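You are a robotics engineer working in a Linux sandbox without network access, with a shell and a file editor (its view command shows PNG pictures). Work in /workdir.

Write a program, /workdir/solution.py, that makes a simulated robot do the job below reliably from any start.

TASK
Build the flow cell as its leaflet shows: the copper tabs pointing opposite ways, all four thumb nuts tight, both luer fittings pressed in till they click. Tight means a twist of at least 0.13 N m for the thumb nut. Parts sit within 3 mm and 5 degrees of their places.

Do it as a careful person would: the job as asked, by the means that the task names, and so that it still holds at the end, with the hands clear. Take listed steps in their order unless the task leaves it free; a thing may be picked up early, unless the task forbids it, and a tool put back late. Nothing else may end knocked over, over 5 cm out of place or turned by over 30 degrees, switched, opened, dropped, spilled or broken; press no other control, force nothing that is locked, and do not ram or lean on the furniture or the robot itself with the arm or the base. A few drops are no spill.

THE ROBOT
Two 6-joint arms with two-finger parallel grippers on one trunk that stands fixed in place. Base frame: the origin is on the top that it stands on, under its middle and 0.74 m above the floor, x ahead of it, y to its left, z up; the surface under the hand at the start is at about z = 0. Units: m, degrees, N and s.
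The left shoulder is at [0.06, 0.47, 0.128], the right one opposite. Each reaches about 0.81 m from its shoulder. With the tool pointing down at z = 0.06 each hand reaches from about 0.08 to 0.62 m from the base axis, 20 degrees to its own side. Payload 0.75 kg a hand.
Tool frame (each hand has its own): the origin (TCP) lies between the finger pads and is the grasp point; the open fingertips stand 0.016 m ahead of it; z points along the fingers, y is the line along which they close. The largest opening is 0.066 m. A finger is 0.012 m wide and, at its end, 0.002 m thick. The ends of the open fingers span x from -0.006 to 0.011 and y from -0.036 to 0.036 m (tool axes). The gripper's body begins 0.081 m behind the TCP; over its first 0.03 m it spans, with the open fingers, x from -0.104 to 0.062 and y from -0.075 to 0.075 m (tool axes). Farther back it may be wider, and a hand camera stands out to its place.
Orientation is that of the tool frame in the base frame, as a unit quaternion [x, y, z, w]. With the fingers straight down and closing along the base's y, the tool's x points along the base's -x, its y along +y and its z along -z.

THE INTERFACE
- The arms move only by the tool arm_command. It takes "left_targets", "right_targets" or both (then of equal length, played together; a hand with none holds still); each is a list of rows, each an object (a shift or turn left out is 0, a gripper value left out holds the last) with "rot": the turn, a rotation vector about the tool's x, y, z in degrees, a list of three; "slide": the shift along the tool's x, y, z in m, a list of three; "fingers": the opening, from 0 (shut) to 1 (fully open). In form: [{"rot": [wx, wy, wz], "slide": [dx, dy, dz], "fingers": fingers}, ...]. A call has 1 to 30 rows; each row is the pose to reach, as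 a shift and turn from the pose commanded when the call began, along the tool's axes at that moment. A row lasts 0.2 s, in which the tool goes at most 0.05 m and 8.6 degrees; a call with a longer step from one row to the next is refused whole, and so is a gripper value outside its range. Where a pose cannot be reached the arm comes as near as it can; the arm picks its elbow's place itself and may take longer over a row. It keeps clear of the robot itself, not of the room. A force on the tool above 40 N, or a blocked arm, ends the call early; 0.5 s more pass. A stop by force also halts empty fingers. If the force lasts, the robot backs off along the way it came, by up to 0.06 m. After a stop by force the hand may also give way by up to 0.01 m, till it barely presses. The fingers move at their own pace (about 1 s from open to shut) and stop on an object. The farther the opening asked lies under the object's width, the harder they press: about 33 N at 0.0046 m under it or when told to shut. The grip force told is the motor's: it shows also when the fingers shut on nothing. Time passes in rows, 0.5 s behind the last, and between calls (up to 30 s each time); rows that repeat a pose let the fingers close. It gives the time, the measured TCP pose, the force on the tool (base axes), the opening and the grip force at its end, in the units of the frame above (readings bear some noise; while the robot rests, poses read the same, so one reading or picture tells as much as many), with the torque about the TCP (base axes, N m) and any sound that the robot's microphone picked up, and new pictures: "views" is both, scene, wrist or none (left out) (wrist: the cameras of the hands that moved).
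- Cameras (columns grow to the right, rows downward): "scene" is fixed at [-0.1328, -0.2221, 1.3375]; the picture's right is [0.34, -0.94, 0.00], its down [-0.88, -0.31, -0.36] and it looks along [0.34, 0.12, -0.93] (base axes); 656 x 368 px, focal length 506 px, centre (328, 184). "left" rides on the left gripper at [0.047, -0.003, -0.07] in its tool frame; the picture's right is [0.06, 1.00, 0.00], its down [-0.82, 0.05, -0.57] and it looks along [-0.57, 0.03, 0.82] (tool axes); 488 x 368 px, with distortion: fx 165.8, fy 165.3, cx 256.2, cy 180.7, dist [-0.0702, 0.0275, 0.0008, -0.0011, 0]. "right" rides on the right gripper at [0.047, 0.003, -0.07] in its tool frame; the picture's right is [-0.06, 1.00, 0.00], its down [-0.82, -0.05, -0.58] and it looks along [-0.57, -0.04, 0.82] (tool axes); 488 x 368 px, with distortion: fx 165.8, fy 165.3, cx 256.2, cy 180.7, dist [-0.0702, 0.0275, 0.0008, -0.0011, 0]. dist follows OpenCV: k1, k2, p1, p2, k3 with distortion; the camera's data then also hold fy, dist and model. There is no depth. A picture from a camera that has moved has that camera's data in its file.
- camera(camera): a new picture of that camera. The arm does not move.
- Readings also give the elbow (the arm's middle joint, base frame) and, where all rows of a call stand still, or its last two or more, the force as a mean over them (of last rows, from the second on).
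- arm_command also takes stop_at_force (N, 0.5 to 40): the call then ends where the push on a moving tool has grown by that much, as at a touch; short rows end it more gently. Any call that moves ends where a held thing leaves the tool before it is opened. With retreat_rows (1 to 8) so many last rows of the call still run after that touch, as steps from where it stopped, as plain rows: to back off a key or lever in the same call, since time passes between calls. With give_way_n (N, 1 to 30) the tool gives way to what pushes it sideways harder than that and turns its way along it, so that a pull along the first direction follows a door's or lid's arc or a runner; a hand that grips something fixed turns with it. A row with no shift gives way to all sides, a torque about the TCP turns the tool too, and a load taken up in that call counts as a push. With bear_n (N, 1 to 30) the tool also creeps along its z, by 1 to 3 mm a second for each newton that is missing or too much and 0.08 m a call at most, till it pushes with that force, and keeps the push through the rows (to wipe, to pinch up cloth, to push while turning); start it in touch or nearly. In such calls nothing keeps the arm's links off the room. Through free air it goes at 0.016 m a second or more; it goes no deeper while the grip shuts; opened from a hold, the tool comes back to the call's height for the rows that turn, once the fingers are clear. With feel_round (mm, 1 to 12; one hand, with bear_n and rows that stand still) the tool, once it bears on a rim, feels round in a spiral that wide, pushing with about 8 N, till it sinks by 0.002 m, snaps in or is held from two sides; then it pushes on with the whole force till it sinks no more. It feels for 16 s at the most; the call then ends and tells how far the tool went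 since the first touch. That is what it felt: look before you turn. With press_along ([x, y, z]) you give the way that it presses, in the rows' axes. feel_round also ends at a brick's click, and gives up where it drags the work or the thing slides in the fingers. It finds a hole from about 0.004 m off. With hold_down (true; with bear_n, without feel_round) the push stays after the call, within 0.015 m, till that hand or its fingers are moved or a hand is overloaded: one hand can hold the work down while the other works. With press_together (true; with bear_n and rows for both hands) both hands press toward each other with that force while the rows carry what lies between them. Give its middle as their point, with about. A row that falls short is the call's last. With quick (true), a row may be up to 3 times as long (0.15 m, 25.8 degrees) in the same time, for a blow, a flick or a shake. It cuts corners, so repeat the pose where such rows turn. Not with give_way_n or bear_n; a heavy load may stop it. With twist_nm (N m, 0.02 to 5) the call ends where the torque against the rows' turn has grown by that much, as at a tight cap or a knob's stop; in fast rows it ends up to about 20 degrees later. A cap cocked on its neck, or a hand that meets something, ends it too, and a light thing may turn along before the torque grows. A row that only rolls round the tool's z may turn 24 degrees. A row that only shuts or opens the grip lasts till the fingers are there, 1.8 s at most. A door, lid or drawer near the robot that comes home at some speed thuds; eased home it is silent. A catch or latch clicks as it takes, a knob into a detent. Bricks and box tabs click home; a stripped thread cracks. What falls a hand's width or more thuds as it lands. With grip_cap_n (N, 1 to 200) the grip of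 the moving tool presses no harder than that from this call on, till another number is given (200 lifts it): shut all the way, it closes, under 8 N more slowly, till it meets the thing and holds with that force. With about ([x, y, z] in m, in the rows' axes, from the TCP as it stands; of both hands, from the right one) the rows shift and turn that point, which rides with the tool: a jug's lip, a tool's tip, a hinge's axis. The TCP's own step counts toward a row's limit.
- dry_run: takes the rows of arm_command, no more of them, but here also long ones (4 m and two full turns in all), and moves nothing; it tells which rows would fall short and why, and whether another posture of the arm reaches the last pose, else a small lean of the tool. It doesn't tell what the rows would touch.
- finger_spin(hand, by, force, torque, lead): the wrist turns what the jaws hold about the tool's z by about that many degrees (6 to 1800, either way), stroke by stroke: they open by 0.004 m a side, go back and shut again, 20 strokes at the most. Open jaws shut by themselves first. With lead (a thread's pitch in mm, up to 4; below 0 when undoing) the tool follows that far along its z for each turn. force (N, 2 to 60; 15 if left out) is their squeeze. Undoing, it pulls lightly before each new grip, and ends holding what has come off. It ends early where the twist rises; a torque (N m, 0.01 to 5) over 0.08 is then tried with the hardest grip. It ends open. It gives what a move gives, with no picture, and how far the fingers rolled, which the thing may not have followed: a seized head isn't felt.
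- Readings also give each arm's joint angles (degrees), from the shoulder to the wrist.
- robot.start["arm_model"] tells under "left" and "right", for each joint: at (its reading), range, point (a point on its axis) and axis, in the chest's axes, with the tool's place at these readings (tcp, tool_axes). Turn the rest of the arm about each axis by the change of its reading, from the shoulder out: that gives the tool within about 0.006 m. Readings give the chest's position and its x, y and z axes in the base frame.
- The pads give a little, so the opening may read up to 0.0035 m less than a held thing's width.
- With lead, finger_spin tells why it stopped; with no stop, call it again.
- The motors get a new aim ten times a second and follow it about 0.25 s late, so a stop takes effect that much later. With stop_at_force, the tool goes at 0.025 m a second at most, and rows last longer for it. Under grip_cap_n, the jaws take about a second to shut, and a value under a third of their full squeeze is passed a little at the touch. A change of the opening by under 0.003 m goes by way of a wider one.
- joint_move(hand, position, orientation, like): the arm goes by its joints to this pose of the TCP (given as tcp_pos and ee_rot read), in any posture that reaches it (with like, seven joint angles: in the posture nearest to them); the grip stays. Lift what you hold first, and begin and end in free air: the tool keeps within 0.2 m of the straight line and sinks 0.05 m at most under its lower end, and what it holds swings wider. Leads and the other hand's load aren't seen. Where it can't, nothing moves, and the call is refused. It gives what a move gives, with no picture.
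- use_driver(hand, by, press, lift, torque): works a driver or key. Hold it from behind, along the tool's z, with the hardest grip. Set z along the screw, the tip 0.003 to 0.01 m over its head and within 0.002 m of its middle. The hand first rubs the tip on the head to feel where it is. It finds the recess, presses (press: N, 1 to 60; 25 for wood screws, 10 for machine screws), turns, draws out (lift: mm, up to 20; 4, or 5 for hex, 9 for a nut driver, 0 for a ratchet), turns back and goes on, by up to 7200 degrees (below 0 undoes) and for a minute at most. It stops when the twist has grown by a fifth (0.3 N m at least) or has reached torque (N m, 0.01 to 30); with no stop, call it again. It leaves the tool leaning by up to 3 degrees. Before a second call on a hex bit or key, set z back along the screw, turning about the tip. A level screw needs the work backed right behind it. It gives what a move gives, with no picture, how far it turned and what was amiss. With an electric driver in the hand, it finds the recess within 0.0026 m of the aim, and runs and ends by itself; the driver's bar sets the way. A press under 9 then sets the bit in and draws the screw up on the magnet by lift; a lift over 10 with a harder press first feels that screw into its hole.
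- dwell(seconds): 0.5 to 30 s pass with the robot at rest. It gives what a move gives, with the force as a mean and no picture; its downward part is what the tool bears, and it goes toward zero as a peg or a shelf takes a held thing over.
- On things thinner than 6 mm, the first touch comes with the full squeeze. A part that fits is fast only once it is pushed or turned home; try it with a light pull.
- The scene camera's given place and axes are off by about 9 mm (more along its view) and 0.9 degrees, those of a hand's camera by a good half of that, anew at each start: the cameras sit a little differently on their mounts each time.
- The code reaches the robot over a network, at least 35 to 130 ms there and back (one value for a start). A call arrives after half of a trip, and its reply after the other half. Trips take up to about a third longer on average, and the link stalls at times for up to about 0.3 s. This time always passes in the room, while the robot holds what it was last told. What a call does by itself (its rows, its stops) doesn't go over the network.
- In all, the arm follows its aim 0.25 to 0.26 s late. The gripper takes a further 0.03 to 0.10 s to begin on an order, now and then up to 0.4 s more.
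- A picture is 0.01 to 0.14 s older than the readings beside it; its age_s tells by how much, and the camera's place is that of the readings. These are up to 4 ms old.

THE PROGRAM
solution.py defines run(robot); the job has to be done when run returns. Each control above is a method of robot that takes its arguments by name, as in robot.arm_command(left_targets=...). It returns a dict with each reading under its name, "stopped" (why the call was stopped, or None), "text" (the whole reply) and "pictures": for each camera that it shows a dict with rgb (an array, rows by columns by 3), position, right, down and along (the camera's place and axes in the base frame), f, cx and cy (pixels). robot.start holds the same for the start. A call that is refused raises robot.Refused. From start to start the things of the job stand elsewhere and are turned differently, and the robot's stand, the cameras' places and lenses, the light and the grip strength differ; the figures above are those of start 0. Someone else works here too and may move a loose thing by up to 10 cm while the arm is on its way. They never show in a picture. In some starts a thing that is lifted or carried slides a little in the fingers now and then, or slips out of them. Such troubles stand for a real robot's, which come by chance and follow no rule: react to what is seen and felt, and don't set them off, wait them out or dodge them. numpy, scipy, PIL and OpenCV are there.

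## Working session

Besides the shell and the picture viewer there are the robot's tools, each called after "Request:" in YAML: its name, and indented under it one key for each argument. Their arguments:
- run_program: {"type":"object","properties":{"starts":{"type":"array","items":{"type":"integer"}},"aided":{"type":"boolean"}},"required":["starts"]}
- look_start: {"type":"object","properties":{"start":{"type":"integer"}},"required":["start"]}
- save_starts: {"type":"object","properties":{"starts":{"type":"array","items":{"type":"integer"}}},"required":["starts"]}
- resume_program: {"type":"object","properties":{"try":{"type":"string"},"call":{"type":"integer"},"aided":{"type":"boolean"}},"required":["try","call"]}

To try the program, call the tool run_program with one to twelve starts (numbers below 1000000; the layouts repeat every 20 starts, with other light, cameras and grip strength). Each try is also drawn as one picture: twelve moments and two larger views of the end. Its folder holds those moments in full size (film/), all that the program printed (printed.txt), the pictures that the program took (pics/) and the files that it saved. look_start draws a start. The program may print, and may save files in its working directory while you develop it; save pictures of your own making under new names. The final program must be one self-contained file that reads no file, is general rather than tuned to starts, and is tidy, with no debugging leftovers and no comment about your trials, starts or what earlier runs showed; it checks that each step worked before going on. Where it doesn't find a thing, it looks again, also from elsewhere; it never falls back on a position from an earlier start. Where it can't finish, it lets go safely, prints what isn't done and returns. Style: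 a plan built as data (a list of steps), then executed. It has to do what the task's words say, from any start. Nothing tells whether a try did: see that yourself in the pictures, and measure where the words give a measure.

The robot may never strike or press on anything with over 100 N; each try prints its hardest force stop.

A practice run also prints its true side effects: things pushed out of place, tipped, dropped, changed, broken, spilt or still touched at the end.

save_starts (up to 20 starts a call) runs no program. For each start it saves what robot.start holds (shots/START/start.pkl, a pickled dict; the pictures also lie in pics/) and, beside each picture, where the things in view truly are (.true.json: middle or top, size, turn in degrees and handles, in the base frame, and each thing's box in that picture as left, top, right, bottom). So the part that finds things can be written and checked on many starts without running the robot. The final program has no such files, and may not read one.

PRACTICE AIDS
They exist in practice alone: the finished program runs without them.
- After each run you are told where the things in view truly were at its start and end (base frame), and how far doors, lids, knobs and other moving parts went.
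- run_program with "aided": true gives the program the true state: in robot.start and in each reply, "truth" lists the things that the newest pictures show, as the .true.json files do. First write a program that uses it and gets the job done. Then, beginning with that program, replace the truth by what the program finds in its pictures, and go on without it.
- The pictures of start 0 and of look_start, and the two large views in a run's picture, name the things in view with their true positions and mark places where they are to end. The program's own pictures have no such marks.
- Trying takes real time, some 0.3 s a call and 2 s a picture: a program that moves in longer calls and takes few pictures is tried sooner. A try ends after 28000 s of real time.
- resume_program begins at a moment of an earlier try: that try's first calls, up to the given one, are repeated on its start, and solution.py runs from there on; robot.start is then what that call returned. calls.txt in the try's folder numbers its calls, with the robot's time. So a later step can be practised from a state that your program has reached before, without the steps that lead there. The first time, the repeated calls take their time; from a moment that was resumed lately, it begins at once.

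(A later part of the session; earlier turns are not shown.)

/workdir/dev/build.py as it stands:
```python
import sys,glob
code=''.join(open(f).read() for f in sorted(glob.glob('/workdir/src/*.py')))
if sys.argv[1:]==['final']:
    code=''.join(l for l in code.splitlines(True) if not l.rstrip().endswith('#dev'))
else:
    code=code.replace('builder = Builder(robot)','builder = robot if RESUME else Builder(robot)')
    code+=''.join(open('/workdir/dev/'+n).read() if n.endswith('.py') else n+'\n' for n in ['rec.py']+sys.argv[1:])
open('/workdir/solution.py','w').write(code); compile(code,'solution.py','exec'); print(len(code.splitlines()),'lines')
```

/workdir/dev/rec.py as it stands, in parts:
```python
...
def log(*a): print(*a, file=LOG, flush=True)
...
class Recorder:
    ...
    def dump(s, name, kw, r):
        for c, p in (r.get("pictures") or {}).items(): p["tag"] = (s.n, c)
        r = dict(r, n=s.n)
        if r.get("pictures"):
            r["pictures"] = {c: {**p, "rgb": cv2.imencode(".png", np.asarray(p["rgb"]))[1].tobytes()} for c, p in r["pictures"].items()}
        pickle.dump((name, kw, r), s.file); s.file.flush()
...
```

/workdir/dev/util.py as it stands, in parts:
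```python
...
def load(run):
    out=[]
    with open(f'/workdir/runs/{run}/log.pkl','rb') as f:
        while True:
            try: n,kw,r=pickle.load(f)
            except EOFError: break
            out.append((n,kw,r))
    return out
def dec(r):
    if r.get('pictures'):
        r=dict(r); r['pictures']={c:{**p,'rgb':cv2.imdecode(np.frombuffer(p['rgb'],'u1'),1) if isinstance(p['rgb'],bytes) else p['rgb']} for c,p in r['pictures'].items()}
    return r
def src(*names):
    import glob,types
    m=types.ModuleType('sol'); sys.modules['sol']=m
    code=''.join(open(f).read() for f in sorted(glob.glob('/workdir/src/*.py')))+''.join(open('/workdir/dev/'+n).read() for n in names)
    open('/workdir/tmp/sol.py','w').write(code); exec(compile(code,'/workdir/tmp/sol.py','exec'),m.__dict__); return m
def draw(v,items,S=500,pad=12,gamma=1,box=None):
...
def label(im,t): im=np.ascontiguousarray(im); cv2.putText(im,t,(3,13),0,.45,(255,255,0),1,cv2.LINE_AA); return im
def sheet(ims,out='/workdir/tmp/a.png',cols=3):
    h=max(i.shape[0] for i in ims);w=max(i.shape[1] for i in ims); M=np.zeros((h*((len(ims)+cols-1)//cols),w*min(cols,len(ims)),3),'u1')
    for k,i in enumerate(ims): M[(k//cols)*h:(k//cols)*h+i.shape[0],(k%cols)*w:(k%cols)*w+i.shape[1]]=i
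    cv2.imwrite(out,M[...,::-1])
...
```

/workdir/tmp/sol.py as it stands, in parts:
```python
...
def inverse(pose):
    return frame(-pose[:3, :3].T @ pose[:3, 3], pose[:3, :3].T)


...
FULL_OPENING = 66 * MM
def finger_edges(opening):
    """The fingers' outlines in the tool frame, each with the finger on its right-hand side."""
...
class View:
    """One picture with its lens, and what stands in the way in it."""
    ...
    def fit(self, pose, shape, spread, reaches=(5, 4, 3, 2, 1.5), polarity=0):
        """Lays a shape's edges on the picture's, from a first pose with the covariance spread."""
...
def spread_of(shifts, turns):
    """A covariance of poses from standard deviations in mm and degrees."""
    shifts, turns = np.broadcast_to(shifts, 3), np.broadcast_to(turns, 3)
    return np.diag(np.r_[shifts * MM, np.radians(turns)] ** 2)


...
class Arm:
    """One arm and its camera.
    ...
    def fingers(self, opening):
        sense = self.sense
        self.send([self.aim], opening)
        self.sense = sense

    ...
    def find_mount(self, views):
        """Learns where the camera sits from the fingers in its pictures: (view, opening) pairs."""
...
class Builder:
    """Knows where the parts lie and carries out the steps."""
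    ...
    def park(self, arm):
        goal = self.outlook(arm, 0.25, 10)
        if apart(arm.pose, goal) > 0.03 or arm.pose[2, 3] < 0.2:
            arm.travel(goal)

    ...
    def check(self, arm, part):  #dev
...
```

View /workdir/tmp/a.png

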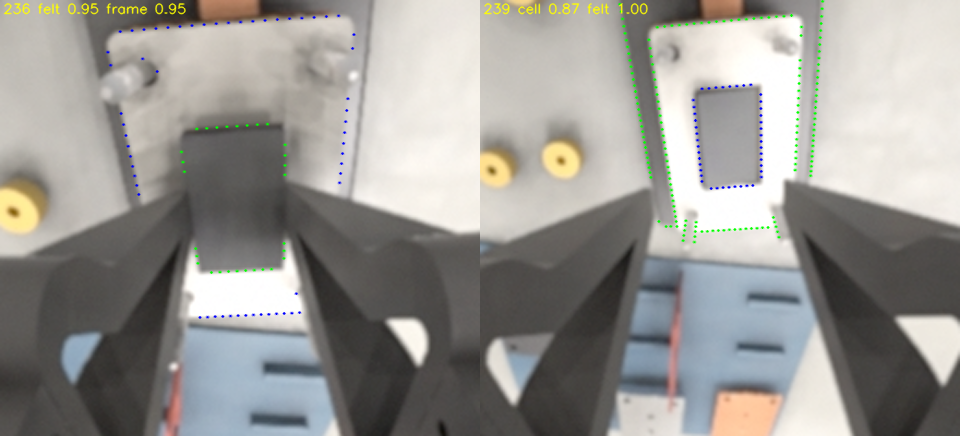

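```bash
cd /workdir
cat > dev/k1.py <<'E'
# finger calibration pictures of all runs -> tmp/cal.pkl
from util import *
import glob
out={}
for d in sorted(glob.glob('/workdir/runs/*/log.pkl')):
    run=d.split('/')[-2]; L=[]
    with open(d,'rb') as f:
        for _ in range(14):
            try: L.append(pickle.load(f))
            except EOFError: break
    for side in ('right','left'):
        st=L[0][2]
        if 'arm_model' not in st or st.get('clock',0)>0: continue
        V=[];w=None
        for n,kw,r in L[1:]:
            if n=='arm_command': w=r[side+'_grip_width']
            if n=='camera' and kw['camera']==side and w: V.append((dec(r)['pictures'][side],w))
        if len(V)>=2 and V[0][1]>.06 and abs(V[1][1]-.03)<.003: out[run.split('_')[1],side]=(dec(st),V[:2])
pickle.dump(out,open('/workdir/tmp/cal.pkl','wb')); print(list(out))
E
cd dev; python3 k1.py
cat > k2.py <<'E'
from util import *
import types
m=src(); m.log=lambda *a:print(*a); np.set_printoptions(precision=1,suppress=True)
C=pickle.load(open('/workdir/tmp/cal.pkl','rb')); ims=[]
for (s,side),(st,V) in C.items():
    a=m.Arm(types.SimpleNamespace(start=st),side); m0=a.mount.copy()
    views=[(m.View(p),w) for p,w in V]; ok=a.find_mount(views)
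    sup=[v.fit(m.inverse(a.mount),lambda e:m.finger_edges(w),m.spread_of(.01,.001),(1.5,),polarity=-1).support for v,w in views]
    print(s,side,ok,m0[:3,3]*1e3,a.mount[:3,3]*1e3,np.round(sup,2).tolist())
    if len(sys.argv)>1 and (min(sup)<float(sys.argv[1])):
        for v,w in views: ims.append(label(draw(v,[(m.inverse(a.mount),m.finger_edges(w))],S=420,box=(110,100,410,340),gamma=.5),f'{s} {side}'))
if ims: sheet(ims[:12],cols=4)
E
python3 k2.py 0.75
```

```text
Traceback (most recent call last):
  File "/workdir/dev/k1.py", line 13, in <module>
    if 'arm_model' not in st or st.get('clock',0)>0: continue
       ^^^^^^^^^^^^^^^^^^^^^
ValueError: The truth value of an array with more than one element is ambiguous. Use a.any() or a.all()
Traceback (most recent call last):
  File "/workdir/dev/k2.py", line 4, in <module>
    C=pickle.load(open('/workdir/tmp/cal.pkl','rb')); ims=[]
                  ~~~~^^^^^^^^^^^^^^^^^^^^^^^^^^^^^
FileNotFoundError: [Errno 2] No such file or directory: '/workdir/tmp/cal.pkl'
```

View /workdir/tmp/a.png

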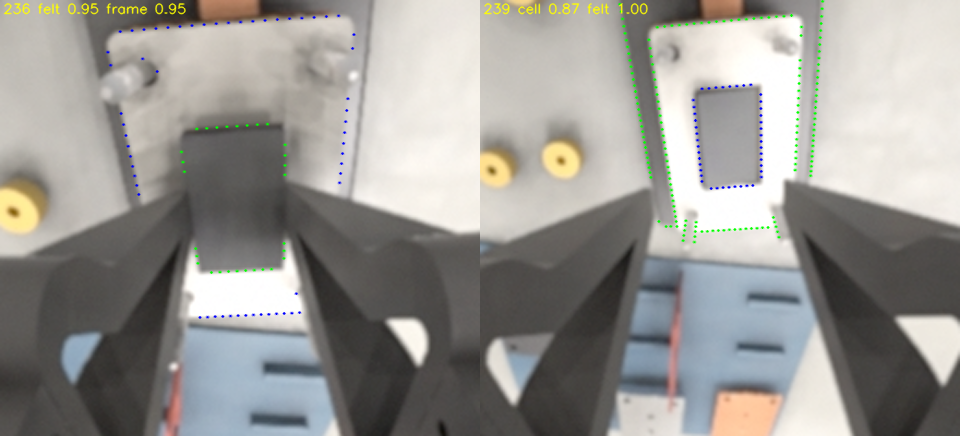

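```bash
cd /workdir; sed -i "s/for d in sorted(glob.glob('\/workdir\/runs\/\*\/log.pkl')):/for d in sorted(glob.glob('\/workdir\/runs\/0[2-9]*\/log.pkl')):/; s/if 'arm_model' not in st or/if not isinstance(st,dict) or 'arm_model' not in st or/" dev/k1.py
cat > dev/e12.py <<'E'

def run(robot):
    robot = Recorder(robot); b = Builder(robot)
    for side in ("right", "left"):
        arm = next(arm for arm in b.arms if arm.side == side)
        b.park(arm)
        for opening in (FULL_OPENING, 0.03):
            arm.fingers(opening); robot.camera(camera=side)
E
python3 dev/build.py e12.py
```

```text
1604 lines
```

Request:
run_program:
  starts: [24,27,29,30,31,33,34,35,36,37,38,40]
  aided: true

```text
start 24: the program ran to its end; ended at 10 s after 10 calls; force stops 0; side effects: none; picture: runs/023_start24/film.png
truly, at the start (base frame, m): cell base middle [0.302, -0.077, 0.041], turned -86.0 degrees; copper collector middle [0.218, 0.247, 0.016], turned 92.0 degrees; graphite electrode middle [0.274, -0.244, 0.018], turned -88.0 degrees; gasket middle [0.312, 0.115, 0.016], turned -88.0 degrees; flow frame middle [0.222, 0.112, 0.019], turned -88.0 degrees; membrane plate middle [0.278, -0.369, 0.016], turned -88.0 degrees; flow frame middle [0.364, -0.241, 0.019], turned -88.0 degrees; gasket middle [0.398, 0.242, 0.016], turned -88.0 degrees; graphite electrode middle [0.402, 0.117, 0.018], turned -88.0 degrees; copper collector middle [0.368, -0.376, 0.016], turned -88.0 degrees; end plate middle [0.308, 0.239, 0.02], turned -88.0 degrees; carbon felt block middle [0.454, -0.238, 0.019], turned -88.0 degrees; thumb nut middle [0.406, -0.066, 0.008], turned 94.0 degrees; thumb nut middle [0.207, -0.04, 0.008], turned -141.0 degrees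; thumb nut middle [0.414, -0.016, 0.008], turned -180.0 degrees; thumb nut middle [0.189, -0.184, 0.008], turned 106.0 degrees
truly, at the end (base frame, m): cell base middle [0.302, -0.077, 0.041], turned -86.0 degrees; copper collector middle [0.218, 0.247, 0.016], turned 92.0 degrees; graphite electrode middle [0.274, -0.244, 0.018], turned -88.0 degrees; gasket middle [0.312, 0.115, 0.016], turned -88.0 degrees; flow frame middle [0.222, 0.112, 0.019], turned -88.0 degrees; membrane plate middle [0.278, -0.369, 0.016], turned -88.0 degrees; flow frame middle [0.364, -0.241, 0.019], turned -88.0 degrees; gasket middle [0.398, 0.242, 0.016], turned -88.0 degrees; graphite electrode middle [0.402, 0.117, 0.018], turned -88.0 degrees; copper collector middle [0.368, -0.376, 0.016], turned -88.0 degrees; end plate middle [0.308, 0.239, 0.02], turned -88.0 degrees; carbon felt block middle [0.454, -0.238, 0.019], turned -88.0 degrees; thumb nut middle [0.406, -0.066, 0.008], turned 94.0 degrees; thumb nut middle [0.207, -0.04, 0.008], turned -141.0 degrees; thumb nut middle [0.414, -0.016, 0.008], turned -180.0 degrees; thumb nut middle [0.189, -0.184, 0.008], turned 106.0 degrees

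start 27: the program ran to its end; ended at 10 s after 10 calls; force stops 0; side effects: none; picture: runs/023_start27/film.png
truly, at the start (base frame, m): cell base middle [0.134, -0.111, 0.041], turned -73.0 degrees; copper collector middle [0.244, 0.178, 0.016], turned 94.0 degrees; graphite electrode middle [0.21, -0.319, 0.018], turned -73.0 degrees; gasket middle [0.342, 0.049, 0.016], turned -86.0 degrees; flow frame middle [0.252, 0.043, 0.019], turned -86.0 degrees; membrane plate middle [0.247, -0.439, 0.016], turned -73.0 degrees; flow frame middle [0.296, -0.293, 0.019], turned -73.0 degrees; gasket middle [0.424, 0.18, 0.016], turned -86.0 degrees; graphite electrode middle [0.432, 0.055, 0.018], turned -86.0 degrees; copper collector middle [0.336, -0.421, 0.016], turned -73.0 degrees; end plate middle [0.334, 0.174, 0.02], turned -86.0 degrees; carbon felt block middle [0.382, -0.266, 0.019], turned -73.0 degrees; thumb nut middle [0.402, -0.109, 0.008], turned 9.0 degrees; thumb nut middle [0.513, -0.419, 0.008], turned -60.0 degrees; thumb nut middle [0.348, -0.17, 0.008], turned 140.0 degrees; thumb nut middle [0.377, -0.068, 0.008], turned -80.0 degrees
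truly, at the end (base frame, m): cell base middle [0.134, -0.111, 0.041], turned -73.0 degrees; copper collector middle [0.244, 0.178, 0.016], turned 94.0 degrees; graphite electrode middle [0.21, -0.319, 0.018], turned -73.0 degrees; gasket middle [0.342, 0.049, 0.016], turned -86.0 degrees; flow frame middle [0.252, 0.043, 0.019], turned -86.0 degrees; membrane plate middle [0.247, -0.439, 0.016], turned -73.0 degrees; flow frame middle [0.296, -0.293, 0.019], turned -73.0 degrees; gasket middle [0.424, 0.18, 0.016], turned -86.0 degrees; graphite electrode middle [0.432, 0.055, 0.018], turned -86.0 degrees; copper collector middle [0.336, -0.421, 0.016], turned -73.0 degrees; end plate middle [0.334, 0.174, 0.02], turned -86.0 degrees; carbon felt block middle [0.382, -0.266, 0.019], turned -73.0 degrees; thumb nut middle [0.402, -0.109, 0.008], turned 9.0 degrees; thumb nut middle [0.513, -0.419, 0.008], turned -60.0 degrees; thumb nut middle [0.348, -0.17, 0.008], turned 140.0 degrees; thumb nut middle [0.377, -0.068, 0.008], turned -80.0 degrees

start 29: the program ran to its end; ended at 11 s after 10 calls; force stops 0; side effects: none; picture: runs/023_start29/film.png
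truly, at the start (base frame, m): cell base middle [0.308, -0.045, 0.041], turned -176.0 degrees; copper collector middle [0.248, 0.279, 0.016], turned 83.0 degrees; graphite electrode middle [0.277, -0.168, 0.018], turned -96.0 degrees; gasket middle [0.321, 0.134, 0.016], turned -97.0 degrees; flow frame middle [0.232, 0.145, 0.019], turned -97.0 degrees; membrane plate middle [0.265, -0.292, 0.016], turned -96.0 degrees; flow frame middle [0.367, -0.176, 0.019], turned -96.0 degrees; gasket middle [0.426, 0.247, 0.016], turned -97.0 degrees; graphite electrode middle [0.411, 0.123, 0.018], turned -97.0 degrees; copper collector middle [0.354, -0.311, 0.016], turned -96.0 degrees; end plate middle [0.336, 0.258, 0.02], turned -97.0 degrees; carbon felt block middle [0.456, -0.185, 0.019], turned -96.0 degrees; thumb nut middle [0.184, -0.081, 0.008], turned -62.0 degrees; thumb nut middle [0.43, -0.025, 0.008], turned 64.0 degrees; thumb nut middle [0.068, -0.097, 0.008], turned -90.0 degrees; thumb nut middle [0.499, -0.059, 0.008], turned -9.0 degrees
truly, at the end (base frame, m): cell base middle [0.308, -0.045, 0.041], turned -176.0 degrees; copper collector middle [0.248, 0.279, 0.016], turned 83.0 degrees; graphite electrode middle [0.277, -0.168, 0.018], turned -96.0 degrees; gasket middle [0.321, 0.134, 0.016], turned -97.0 degrees; flow frame middle [0.232, 0.145, 0.019], turned -97.0 degrees; membrane plate middle [0.265, -0.292, 0.016], turned -96.0 degrees; flow frame middle [0.367, -0.176, 0.019], turned -96.0 degrees; gasket middle [0.426, 0.247, 0.016], turned -97.0 degrees; graphite electrode middle [0.411, 0.123, 0.018], turned -97.0 degrees; copper collector middle [0.354, -0.311, 0.016], turned -96.0 degrees; end plate middle [0.336, 0.258, 0.02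], turned -97.0 degrees; carbon felt block middle [0.456, -0.185, 0.019], turned -96.0 degrees; thumb nut middle [0.184, -0.081, 0.008], turned -62.0 degrees; thumb nut middle [0.43, -0.025, 0.008], turned 64.0 degrees; thumb nut middle [0.068, -0.097, 0.008], turned -90.0 degrees; thumb nut middle [0.499, -0.059, 0.008], turned -9.0 degrees

start 30: the program ran to its end; ended at 10 s after 10 calls; force stops 0; side effects: none; picture: runs/023_start30/film.png
truly, at the start (base frame, m): cell base middle [0.336, -0.024, 0.041], turned -95.0 degrees; copper collector middle [0.256, 0.29, 0.016], turned 94.0 degrees; graphite electrode middle [0.258, -0.193, 0.018], turned -86.0 degrees; gasket middle [0.356, 0.161, 0.016], turned -86.0 degrees; flow frame middle [0.266, 0.155, 0.019], turned -86.0 degrees; membrane plate middle [0.267, -0.317, 0.016], turned -86.0 degrees; flow frame middle [0.348, -0.187, 0.019], turned -86.0 degrees; gasket middle [0.437, 0.292, 0.016], turned -86.0 degrees; graphite electrode middle [0.445, 0.167, 0.018], turned -86.0 degrees; copper collector middle [0.357, -0.321, 0.016], turned -86.0 degrees; end plate middle [0.347, 0.286, 0.02], turned -86.0 degrees; carbon felt block middle [0.438, -0.181, 0.019], turned -86.0 degrees; thumb nut middle [0.154, 0.068, 0.008], turned 89.0 degrees; thumb nut middle [0.225, -0.076, 0.008], turned -12.0 degrees; thumb nut middle [0.121, -0.083, 0.008], turned 166.0 degrees; thumb nut middle [0.535, 0.252, 0.008], turned 9.0 degrees
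truly, at the end (base frame, m): cell base middle [0.336, -0.024, 0.041], turned -95.0 degrees; copper collector middle [0.256, 0.29, 0.016], turned 94.0 degrees; graphite electrode middle [0.258, -0.193, 0.018], turned -86.0 degrees; gasket middle [0.356, 0.161, 0.016], turned -86.0 degrees; flow frame middle [0.266, 0.155, 0.019], turned -86.0 degrees; membrane plate middle [0.267, -0.317, 0.016], turned -86.0 degrees; flow frame middle [0.348, -0.187, 0.019], turned -86.0 degrees; gasket middle [0.437, 0.292, 0.016], turned -86.0 degrees; graphite electrode middle [0.445, 0.167, 0.018], turned -86.0 degrees; copper collector middle [0.357, -0.321, 0.016], turned -86.0 degrees; end plate middle [0.347, 0.286, 0.02], turned -86.0 degrees; carbon felt block middle [0.438, -0.181, 0.019], turned -86.0 degrees; thumb nut middle [0.154, 0.068, 0.008], turned 89.0 degrees; thumb nut middle [0.225, -0.076, 0.008], turned -12.0 degrees; thumb nut middle [0.121, -0.083, 0.008], turned 166.0 degrees; thumb nut middle [0.535, 0.252, 0.008], turned 9.0 degrees

start 31: the program ran to its end; ended at 10 s after 10 calls; force stops 0; side effects: none; picture: runs/023_start31/film.png
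truly, at the start (base frame, m): cell base middle [0.265, -0.016, 0.041], turned -11.0 degrees; copper collector middle [0.242, 0.304, 0.016], turned 88.0 degrees; graphite electrode middle [0.279, -0.218, 0.018], turned -89.0 degrees; gasket middle [0.326, 0.166, 0.016], turned -92.0 degrees; flow frame middle [0.236, 0.169, 0.019], turned -92.0 degrees; membrane plate middle [0.282, -0.343, 0.016], turned -89.0 degrees; flow frame middle [0.369, -0.216, 0.019], turned -89.0 degrees; gasket middle [0.421, 0.287, 0.016], turned -92.0 degrees; graphite electrode middle [0.416, 0.162, 0.018], turned -92.0 degrees; copper collector middle [0.372, -0.351, 0.016], turned -89.0 degrees; end plate middle [0.331, 0.29, 0.02], turned -92.0 degrees; carbon felt block middle [0.459, -0.214, 0.019], turned -89.0 degrees; thumb nut middle [0.479, -0.042, 0.008], turned 12.0 degrees; thumb nut middle [0.177, -0.126, 0.008], turned 103.0 degrees; thumb nut middle [0.072, -0.141, 0.008], turned -16.0 degrees; thumb nut middle [0.534, 0.244, 0.008], turned -43.0 degrees
truly, at the end (base frame, m): cell base middle [0.265, -0.016, 0.041], turned -11.0 degrees; copper collector middle [0.242, 0.304, 0.016], turned 88.0 degrees; graphite electrode middle [0.279, -0.218, 0.018], turned -89.0 degrees; gasket middle [0.326, 0.166, 0.016], turned -92.0 degrees; flow frame middle [0.236, 0.169, 0.019], turned -92.0 degrees; membrane plate middle [0.282, -0.343, 0.016], turned -89.0 degrees; flow frame middle [0.369, -0.216, 0.019], turned -89.0 degrees; gasket middle [0.421, 0.287, 0.016], turned -92.0 degrees; graphite electrode middle [0.416, 0.162, 0.018], turned -92.0 degrees; copper collector middle [0.372, -0.351, 0.016], turned -89.0 degrees; end plate middle [0.331, 0.29, 0.02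], turned -92.0 degrees; carbon felt block middle [0.459, -0.214, 0.019], turned -89.0 degrees; thumb nut middle [0.479, -0.042, 0.008], turned 12.0 degrees; thumb nut middle [0.177, -0.126, 0.008], turned 103.0 degrees; thumb nut middle [0.072, -0.141, 0.008], turned -16.0 degrees; thumb nut middle [0.534, 0.244, 0.008], turned -43.0 degrees

start 33: the program ran to its end; ended at 10 s after 10 calls; force stops 0; side effects: none; picture: runs/023_start33/film.png
truly, at the start (base frame, m): cell base middle [0.306, -0.028, 0.041], turned -87.0 degrees; copper collector middle [0.254, 0.25, 0.016], turned 100.0 degrees; graphite electrode middle [0.26, -0.175, 0.018], turned -90.0 degrees; gasket middle [0.367, 0.133, 0.016], turned -80.0 degrees; flow frame middle [0.278, 0.117, 0.019], turned -80.0 degrees; membrane plate middle [0.26, -0.3, 0.016], turned -90.0 degrees; flow frame middle [0.35, -0.175, 0.019], turned -90.0 degrees; gasket middle [0.433, 0.272, 0.016], turned -80.0 degrees; graphite electrode middle [0.455, 0.149, 0.018], turned -80.0 degrees; copper collector middle [0.35, -0.31, 0.016], turned -90.0 degrees; end plate middle [0.344, 0.256, 0.02], turned -80.0 degrees; carbon felt block middle [0.44, -0.175, 0.019], turned -90.0 degrees; thumb nut middle [0.39, -0.03, 0.008], turned 156.0 degrees; thumb nut middle [0.547, -0.321, 0.008], turned -136.0 degrees; thumb nut middle [0.14, -0.11, 0.008], turned -111.0 degrees; thumb nut middle [0.162, -0.036, 0.008], turned 44.0 degrees
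truly, at the end (base frame, m): cell base middle [0.306, -0.028, 0.041], turned -87.0 degrees; copper collector middle [0.254, 0.25, 0.016], turned 100.0 degrees; graphite electrode middle [0.26, -0.175, 0.018], turned -90.0 degrees; gasket middle [0.367, 0.133, 0.016], turned -80.0 degrees; flow frame middle [0.278, 0.117, 0.019], turned -80.0 degrees; membrane plate middle [0.26, -0.3, 0.016], turned -90.0 degrees; flow frame middle [0.35, -0.175, 0.019], turned -90.0 degrees; gasket middle [0.433, 0.272, 0.016], turned -80.0 degrees; graphite electrode middle [0.455, 0.149, 0.018], turned -80.0 degrees; copper collector middle [0.35, -0.31, 0.016], turned -90.0 degrees; end plate middle [0.344, 0.256, 0.02], turned -80.0 degrees; carbon felt block middle [0.44, -0.175, 0.019], turned -90.0 degrees; thumb nut middle [0.39, -0.03, 0.008], turned 156.0 degrees; thumb nut middle [0.547, -0.321, 0.008], turned -136.0 degrees; thumb nut middle [0.14, -0.11, 0.008], turned -111.0 degrees; thumb nut middle [0.162, -0.036, 0.008], turned 44.0 degrees

start 34: the program ran to its end; ended at 10 s after 10 calls; force stops 0; side effects: none; picture: runs/023_start34/film.png
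truly, at the start (base frame, m): cell base middle [0.138, -0.239, 0.041], turned 14.0 degrees; copper collector middle [0.26, 0.05, 0.016], turned 90.0 degrees; graphite electrode middle [0.26, -0.375, 0.018], turned -90.0 degrees; gasket middle [0.35, -0.085, 0.016], turned -90.0 degrees; flow frame middle [0.26, -0.085, 0.019], turned -90.0 degrees; membrane plate middle [0.26, -0.5, 0.016], turned -90.0 degrees; flow frame middle [0.35, -0.375, 0.019], turned -90.0 degrees; gasket middle [0.44, 0.04, 0.016], turned -90.0 degrees; graphite electrode middle [0.44, -0.085, 0.018], turned -90.0 degrees; copper collector middle [0.35, -0.51, 0.016], turned -90.0 degrees; end plate middle [0.35, 0.04, 0.02], turned -90.0 degrees; carbon felt block middle [0.44, -0.375, 0.019], turned -90.0 degrees; thumb nut middle [0.399, 0.125, 0.008], turned -54.0 degrees; thumb nut middle [0.551, -0.572, 0.008], turned -8.0 degrees; thumb nut middle [0.389, -0.268, 0.008], turned -72.0 degrees; thumb nut middle [0.312, -0.249, 0.008], turned -2.0 degrees
truly, at the end (base frame, m): cell base middle [0.138, -0.239, 0.041], turned 14.0 degrees; copper collector middle [0.26, 0.05, 0.016], turned 90.0 degrees; graphite electrode middle [0.26, -0.375, 0.018], turned -90.0 degrees; gasket middle [0.35, -0.085, 0.016], turned -90.0 degrees; flow frame middle [0.26, -0.085, 0.019], turned -90.0 degrees; membrane plate middle [0.26, -0.5, 0.016], turned -90.0 degrees; flow frame middle [0.35, -0.375, 0.019], turned -90.0 degrees; gasket middle [0.44, 0.04, 0.016], turned -90.0 degrees; graphite electrode middle [0.44, -0.085, 0.018], turned -90.0 degrees; copper collector middle [0.35, -0.51, 0.016], turned -90.0 degrees; end plate middle [0.35, 0.04, 0.02], turned -90.0 degrees; carbon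 felt block middle [0.44, -0.375, 0.019], turned -90.0 degrees; thumb nut middle [0.399, 0.125, 0.008], turned -54.0 degrees; thumb nut middle [0.551, -0.572, 0.008], turned -8.0 degrees; thumb nut middle [0.389, -0.268, 0.008], turned -72.0 degrees; thumb nut middle [0.312, -0.249, 0.008], turned -2.0 degrees

start 35: the program ran to its end; ended at 10 s after 10 calls; force stops 0; side effects: none; picture: runs/023_start35/film.png
truly, at the start (base frame, m): cell base middle [0.346, -0.131, 0.041], turned 140.0 degrees; copper collector middle [0.205, 0.198, 0.016], turned 90.0 degrees; graphite electrode middle [0.259, -0.3, 0.018], turned -92.0 degrees; gasket middle [0.296, 0.063, 0.016], turned -90.0 degrees; flow frame middle [0.206, 0.063, 0.019], turned -90.0 degrees; membrane plate middle [0.255, -0.425, 0.016], turned -92.0 degrees; flow frame middle [0.349, -0.303, 0.019], turned -92.0 degrees; gasket middle [0.385, 0.189, 0.016], turned -90.0 degrees; graphite electrode middle [0.386, 0.064, 0.018], turned -90.0 degrees; copper collector middle [0.344, -0.438, 0.016], turned -92.0 degrees; end plate middle [0.295, 0.188, 0.02], turned -90.0 degrees; carbon felt block middle [0.439, -0.306, 0.019], turned -92.0 degrees; thumb nut middle [0.47, -0.14, 0.008], turned -119.0 degrees; thumb nut middle [0.541, -0.406, 0.008], turned -128.0 degrees; thumb nut middle [0.323, -0.028, 0.008], turned -89.0 degrees; thumb nut middle [0.47, -0.039, 0.008], turned -142.0 degrees
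truly, at the end (base frame, m): cell base middle [0.346, -0.131, 0.041], turned 140.0 degrees; copper collector middle [0.205, 0.198, 0.016], turned 90.0 degrees; graphite electrode middle [0.259, -0.3, 0.018], turned -92.0 degrees; gasket middle [0.296, 0.063, 0.016], turned -90.0 degrees; flow frame middle [0.206, 0.063, 0.019], turned -90.0 degrees; membrane plate middle [0.255, -0.425, 0.016], turned -92.0 degrees; flow frame middle [0.349, -0.303, 0.019], turned -92.0 degrees; gasket middle [0.385, 0.189, 0.016], turned -90.0 degrees; graphite electrode middle [0.386, 0.064, 0.018], turned -90.0 degrees; copper collector middle [0.344, -0.438, 0.016], turned -92.0 degrees; end plate middle [0.295, 0.188, 0.02], turned -90.0 degrees; carbon felt block middle [0.439, -0.306, 0.019], turned -92.0 degrees; thumb nut middle [0.47, -0.14, 0.008], turned -119.0 degrees; thumb nut middle [0.541, -0.406, 0.008], turned -128.0 degrees; thumb nut middle [0.323, -0.028, 0.008], turned -89.0 degrees; thumb nut middle [0.47, -0.039, 0.008], turned -142.0 degrees

start 36: the program ran to its end; ended at 10 s after 10 calls; force stops 0; side effects: none; picture: runs/023_start36/film.png
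truly, at the start (base frame, m): cell base middle [0.303, -0.04, 0.041], turned -85.0 degrees; copper collector middle [0.193, 0.259, 0.016], turned 83.0 degrees; graphite electrode middle [0.26, -0.175, 0.018], turned -90.0 degrees; gasket middle [0.268, 0.115, 0.016], turned -97.0 degrees; flow frame middle [0.178, 0.125, 0.019], turned -97.0 degrees; membrane plate middle [0.26, -0.3, 0.016], turned -90.0 degrees; flow frame middle [0.35, -0.175, 0.019], turned -90.0 degrees; gasket middle [0.371, 0.229, 0.016], turned -97.0 degrees; graphite electrode middle [0.357, 0.104, 0.018], turned -97.0 degrees; copper collector middle [0.35, -0.31, 0.016], turned -90.0 degrees; end plate middle [0.282, 0.239, 0.02], turned -97.0 degrees; carbon felt block middle [0.44, -0.175, 0.019], turned -90.0 degrees; thumb nut middle [0.143, -0.024, 0.008], turned -117.0 degrees; thumb nut middle [0.122, -0.224, 0.008], turned 73.0 degrees; thumb nut middle [0.211, -0.088, 0.008], turned -9.0 degrees; thumb nut middle [0.431, -0.044, 0.008], turned 74.0 degrees
truly, at the end (base frame, m): cell base middle [0.303, -0.04, 0.041], turned -85.0 degrees; copper collector middle [0.193, 0.259, 0.016], turned 83.0 degrees; graphite electrode middle [0.26, -0.175, 0.018], turned -90.0 degrees; gasket middle [0.268, 0.115, 0.016], turned -97.0 degrees; flow frame middle [0.178, 0.125, 0.019], turned -97.0 degrees; membrane plate middle [0.26, -0.3, 0.016], turned -90.0 degrees; flow frame middle [0.35, -0.175, 0.019], turned -90.0 degrees; gasket middle [0.371, 0.229, 0.016], turned -97.0 degrees; graphite electrode middle [0.357, 0.104, 0.018], turned -97.0 degrees; copper collector middle [0.35, -0.31, 0.016], turned -90.0 degrees; end plate middle [0.282, 0.239, 0.02], turned -97.0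 degrees; carbon felt block middle [0.44, -0.175, 0.019], turned -90.0 degrees; thumb nut middle [0.143, -0.024, 0.008], turned -117.0 degrees; thumb nut middle [0.122, -0.224, 0.008], turned 73.0 degrees; thumb nut middle [0.211, -0.088, 0.008], turned -9.0 degrees; thumb nut middle [0.431, -0.044, 0.008], turned 74.0 degrees

start 37: the program ran to its end; ended at 8 s after 10 calls; force stops 0; side effects: none; picture: runs/023_start37/film.png
truly, at the start (base frame, m): cell base middle [0.2, -0.224, 0.041], turned -159.0 degrees; copper collector middle [0.21, 0.116, 0.016], turned 80.0 degrees; graphite electrode middle [0.253, -0.418, 0.018], turned -85.0 degrees; gasket middle [0.275, -0.033, 0.016], turned -100.0 degrees; flow frame middle [0.186, -0.017, 0.019], turned -100.0 degrees; membrane plate middle [0.264, -0.543, 0.016], turned -85.0 degrees; flow frame middle [0.343, -0.411, 0.019], turned -85.0 degrees; gasket middle [0.385, 0.074, 0.016], turned -100.0 degrees; graphite electrode middle [0.363, -0.049, 0.018], turned -100.0 degrees; copper collector middle [0.355, -0.545, 0.016], turned -85.0 degrees; end plate middle [0.297, 0.09, 0.02], turned -100.0 degrees; carbon felt block middle [0.433, -0.403, 0.019], turned -85.0 degrees; thumb nut middle [0.363, -0.281, 0.008], turned -168.0 degrees; thumb nut middle [0.533, -0.499, 0.008], turned -176.0 degrees; thumb nut middle [0.455, -0.254, 0.008], turned 60.0 degrees; thumb nut middle [0.325, -0.183, 0.008], turned -84.0 degrees
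truly, at the end (base frame, m): cell base middle [0.2, -0.224, 0.041], turned -159.0 degrees; copper collector middle [0.21, 0.116, 0.016], turned 80.0 degrees; graphite electrode middle [0.253, -0.418, 0.018], turned -85.0 degrees; gasket middle [0.275, -0.033, 0.016], turned -100.0 degrees; flow frame middle [0.186, -0.017, 0.019], turned -100.0 degrees; membrane plate middle [0.264, -0.543, 0.016], turned -85.0 degrees; flow frame middle [0.343, -0.411, 0.019], turned -85.0 degrees; gasket middle [0.385, 0.074, 0.016], turned -100.0 degrees; graphite electrode middle [0.363, -0.049, 0.018], turned -100.0 degrees; copper collector middle [0.355, -0.545, 0.016], turned -85.0 degrees; end plate middle [0.297, 0.09, 0.02], turned -100.0 degrees; carbon felt block middle [0.433, -0.403, 0.019], turned -85.0 degrees; thumb nut middle [0.363, -0.281, 0.008], turned -168.0 degrees; thumb nut middle [0.533, -0.499, 0.008], turned -176.0 degrees; thumb nut middle [0.455, -0.254, 0.008], turned 60.0 degrees; thumb nut middle [0.325, -0.183, 0.008], turned -84.0 degrees

start 38: the program ran to its end; ended at 10 s after 10 calls; force stops 0; side effects: none; picture: runs/023_start38/film.png
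truly, at the start (base frame, m): cell base middle [0.273, -0.021, 0.041], turned -93.0 degrees; copper collector middle [0.267, 0.275, 0.016], turned 82.0 degrees; graphite electrode middle [0.267, -0.173, 0.018], turned -89.0 degrees; gasket middle [0.337, 0.129, 0.016], turned -98.0 degrees; flow frame middle [0.248, 0.142, 0.019], turned -98.0 degrees; membrane plate middle [0.269, -0.298, 0.016], turned -89.0 degrees; flow frame middle [0.357, -0.172, 0.019], turned -89.0 degrees; gasket middle [0.444, 0.24, 0.016], turned -98.0 degrees; graphite electrode middle [0.426, 0.116, 0.018], turned -98.0 degrees; copper collector middle [0.359, -0.307, 0.016], turned -89.0 degrees; end plate middle [0.355, 0.252, 0.02], turned -98.0 degrees; carbon felt block middle [0.447, -0.17, 0.019], turned -89.0 degrees; thumb nut middle [0.132, -0.05, 0.008], turned 71.0 degrees; thumb nut middle [0.476, -0.002, 0.008], turned 71.0 degrees; thumb nut middle [0.415, -0.048, 0.008], turned 74.0 degrees; thumb nut middle [0.183, -0.08, 0.008], turned 100.0 degrees
truly, at the end (base frame, m): cell base middle [0.273, -0.021, 0.041], turned -93.0 degrees; copper collector middle [0.267, 0.275, 0.016], turned 82.0 degrees; graphite electrode middle [0.267, -0.173, 0.018], turned -89.0 degrees; gasket middle [0.337, 0.129, 0.016], turned -98.0 degrees; flow frame middle [0.248, 0.142, 0.019], turned -98.0 degrees; membrane plate middle [0.269, -0.298, 0.016], turned -89.0 degrees; flow frame middle [0.357, -0.172, 0.019], turned -89.0 degrees; gasket middle [0.444, 0.24, 0.016], turned -98.0 degrees; graphite electrode middle [0.426, 0.116, 0.018], turned -98.0 degrees; copper collector middle [0.359, -0.307, 0.016], turned -89.0 degrees; end plate middle [0.355, 0.252, 0.02], turned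 -98.0 degrees; carbon felt block middle [0.447, -0.17, 0.019], turned -89.0 degrees; thumb nut middle [0.132, -0.05, 0.008], turned 71.0 degrees; thumb nut middle [0.476, -0.002, 0.008], turned 71.0 degrees; thumb nut middle [0.415, -0.048, 0.008], turned 74.0 degrees; thumb nut middle [0.183, -0.08, 0.008], turned 100.0 degrees

start 40: the program ran to its end; ended at 10 s after 10 calls; force stops 0; side effects: none; picture: runs/023_start40/film.png
truly, at the start (base frame, m): cell base middle [0.305, -0.03, 0.041], turned -90.0 degrees; copper collector middle [0.229, 0.242, 0.016], turned 97.0 degrees; graphite electrode middle [0.14, -0.186, 0.018], turned -84.0 degrees; gasket middle [0.335, 0.119, 0.016], turned -83.0 degrees; flow frame middle [0.245, 0.108, 0.019], turned -83.0 degrees; membrane plate middle [0.153, -0.31, 0.016], turned -84.0 degrees; flow frame middle [0.23, -0.177, 0.019], turned -84.0 degrees; gasket middle [0.409, 0.254, 0.016], turned -83.0 degrees; graphite electrode middle [0.424, 0.13, 0.018], turned -83.0 degrees; copper collector middle [0.244, -0.311, 0.016], turned -84.0 degrees; end plate middle [0.32, 0.243, 0.02], turned -83.0 degrees; carbon felt block middle [0.319, -0.167, 0.019], turned -84.0 degrees; thumb nut middle [0.418, -0.017, 0.008], turned -139.0 degrees; thumb nut middle [0.168, -0.009, 0.008], turned -121.0 degrees; thumb nut middle [0.409, -0.242, 0.008], turned 90.0 degrees; thumb nut middle [0.221, 0.003, 0.008], turned 112.0 degrees
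truly, at the end (base frame, m): cell base middle [0.305, -0.03, 0.041], turned -90.0 degrees; copper collector middle [0.229, 0.242, 0.016], turned 97.0 degrees; graphite electrode middle [0.14, -0.186, 0.018], turned -84.0 degrees; gasket middle [0.335, 0.119, 0.016], turned -83.0 degrees; flow frame middle [0.245, 0.108, 0.019], turned -83.0 degrees; membrane plate middle [0.153, -0.31, 0.016], turned -84.0 degrees; flow frame middle [0.23, -0.177, 0.019], turned -84.0 degrees; gasket middle [0.409, 0.254, 0.016], turned -83.0 degrees; graphite electrode middle [0.424, 0.13, 0.018], turned -83.0 degrees; copper collector middle [0.244, -0.311, 0.016], turned -84.0 degrees; end plate middle [0.32, 0.243, 0.02], turned -83.0 degrees; carbon felt block middle [0.319, -0.167, 0.019], turned -84.0 degrees; thumb nut middle [0.418, -0.017, 0.008], turned -139.0 degrees; thumb nut middle [0.168, -0.009, 0.008], turned -121.0 degrees; thumb nut middle [0.409, -0.242, 0.008], turned 90.0 degrees; thumb nut middle [0.221, 0.003, 0.008], turned 112.0 degrees
```

```bash
cd /workdir/dev; python3 k1.py >/dev/null; python3 k2.py 0.75
```

```text
start1 right True [ 47.5   1.9 -70.1] [ 49.7  -0.  -66. ] [0.95, 0.96]
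start1 left True [ 46.9  -3.  -69.5] [ 45.5  -2.7 -60.6] [0.88, 0.0]
start12 right True [ 46.5   2.8 -69.7] [ 44.8   3.9 -65.1] [0.97, 0.95]
start12 left True [ 47.3  -2.8 -69.6] [ 39.7  -1.  -66.3] [1.0, 0.98]
start19 right True [ 48.    3.7 -69.7] [ 48.3   1.2 -81.2] [1.0, 1.0]
start19 left True [ 47.4  -2.7 -69.6] [ 47.5   1.4 -63.3] [0.93, 0.06]
start6 right True [ 47.2   2.3 -69.9] [ 46.7   4.5 -73.3] [0.97, 0.99]
start6 left True [ 47.3  -3.1 -69.5] [ 46.7  -2.  -59.5] [0.89, 0.04]
start24 right True [ 48.3   2.8 -69.4] [ 49.5   6.1 -68.2] [0.96, 1.0]
start24 left True [ 47.5  -2.8 -69.4] [ 43.8  -7.4 -66.6] [0.8, 0.03]
start27 right True [ 47.7   2.  -69.9] [ 50.    6.7 -62.4] [0.93, 0.03]
start27 left True [ 47.   -2.9 -69.5] [ 43.5   6.  -69.5] [0.89, 0.19]
start29 right True [ 47.9   2.3 -70. ] [ 46.9   5.2 -66.4] [0.99, 0.99]
start29 left True [ 47.5  -2.8 -69.6] [ 43.4   2.8 -58.7] [0.89, 0.07]
start30 right True [ 48.5   2.4 -69.8] [ 40.8   1.1 -65.1] [0.97, 0.99]
start30 left True [ 47.4  -2.9 -69.6] [ 45.    0.1 -64.6] [0.92, 0.21]
start31 right True [ 48.1   3.5 -69.9] [ 43.5   5.6 -74. ] [0.97, 1.0]
start31 left True [ 47.5  -2.7 -69.7] [ 45.9   2.2 -60.3] [0.92, 0.02]
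start33 right True [ 48.3   3.1 -69.7] [ 44.9   4.5 -71.9] [0.99, 0.89]
start33 left True [ 47.3  -2.9 -69.4] [ 47.    1.1 -61.1] [0.88, 0.0]
start34 right True [ 47.    3.3 -70. ] [ 52.5   3.7 -72. ] [0.97, 0.9]
start34 left True [ 47.2  -2.7 -69.9] [ 46.1  -1.7 -59.5] [0.89, 0.01]
start35 right True [ 46.3   2.5 -69.6] [ 51.6   4.  -69.1] [0.99, 0.96]
start35 left True [ 47.3  -2.7 -69.5] [ 43.5  -0.4 -58. ] [0.91, 0.05]
start36 right True [ 48.    2.5 -69.7] [ 37.8   4.3 -66.7] [0.97, 0.96]
start36 left True [ 47.   -2.7 -69.3] [ 45.2  -5.8 -72. ] [1.0, 0.97]
start37 right True [ 48.1   2.6 -69.7] [ 41.3   8.  -70.7] [0.99, 0.98]
start37 left True [ 47.5  -3.1 -69.6] [ 42.    1.1 -57.6] [0.89, 0.0]
start38 right True [ 47.2   2.3 -69.6] [ 52.7   1.  -81.4] [0.99, 0.94]
start38 left True [ 47.3  -2.8 -69.7] [ 48.2  -1.  -71.5] [0.99, 1.0]
start40 right True [ 46.4   2.3 -69.9] [ 49.7   9.5 -69.2] [0.99, 1.0]
start40 left True [ 47.4  -2.6 -69.5] [ 46.3  -2.4 -70.2] [0.99, 1.0]
```

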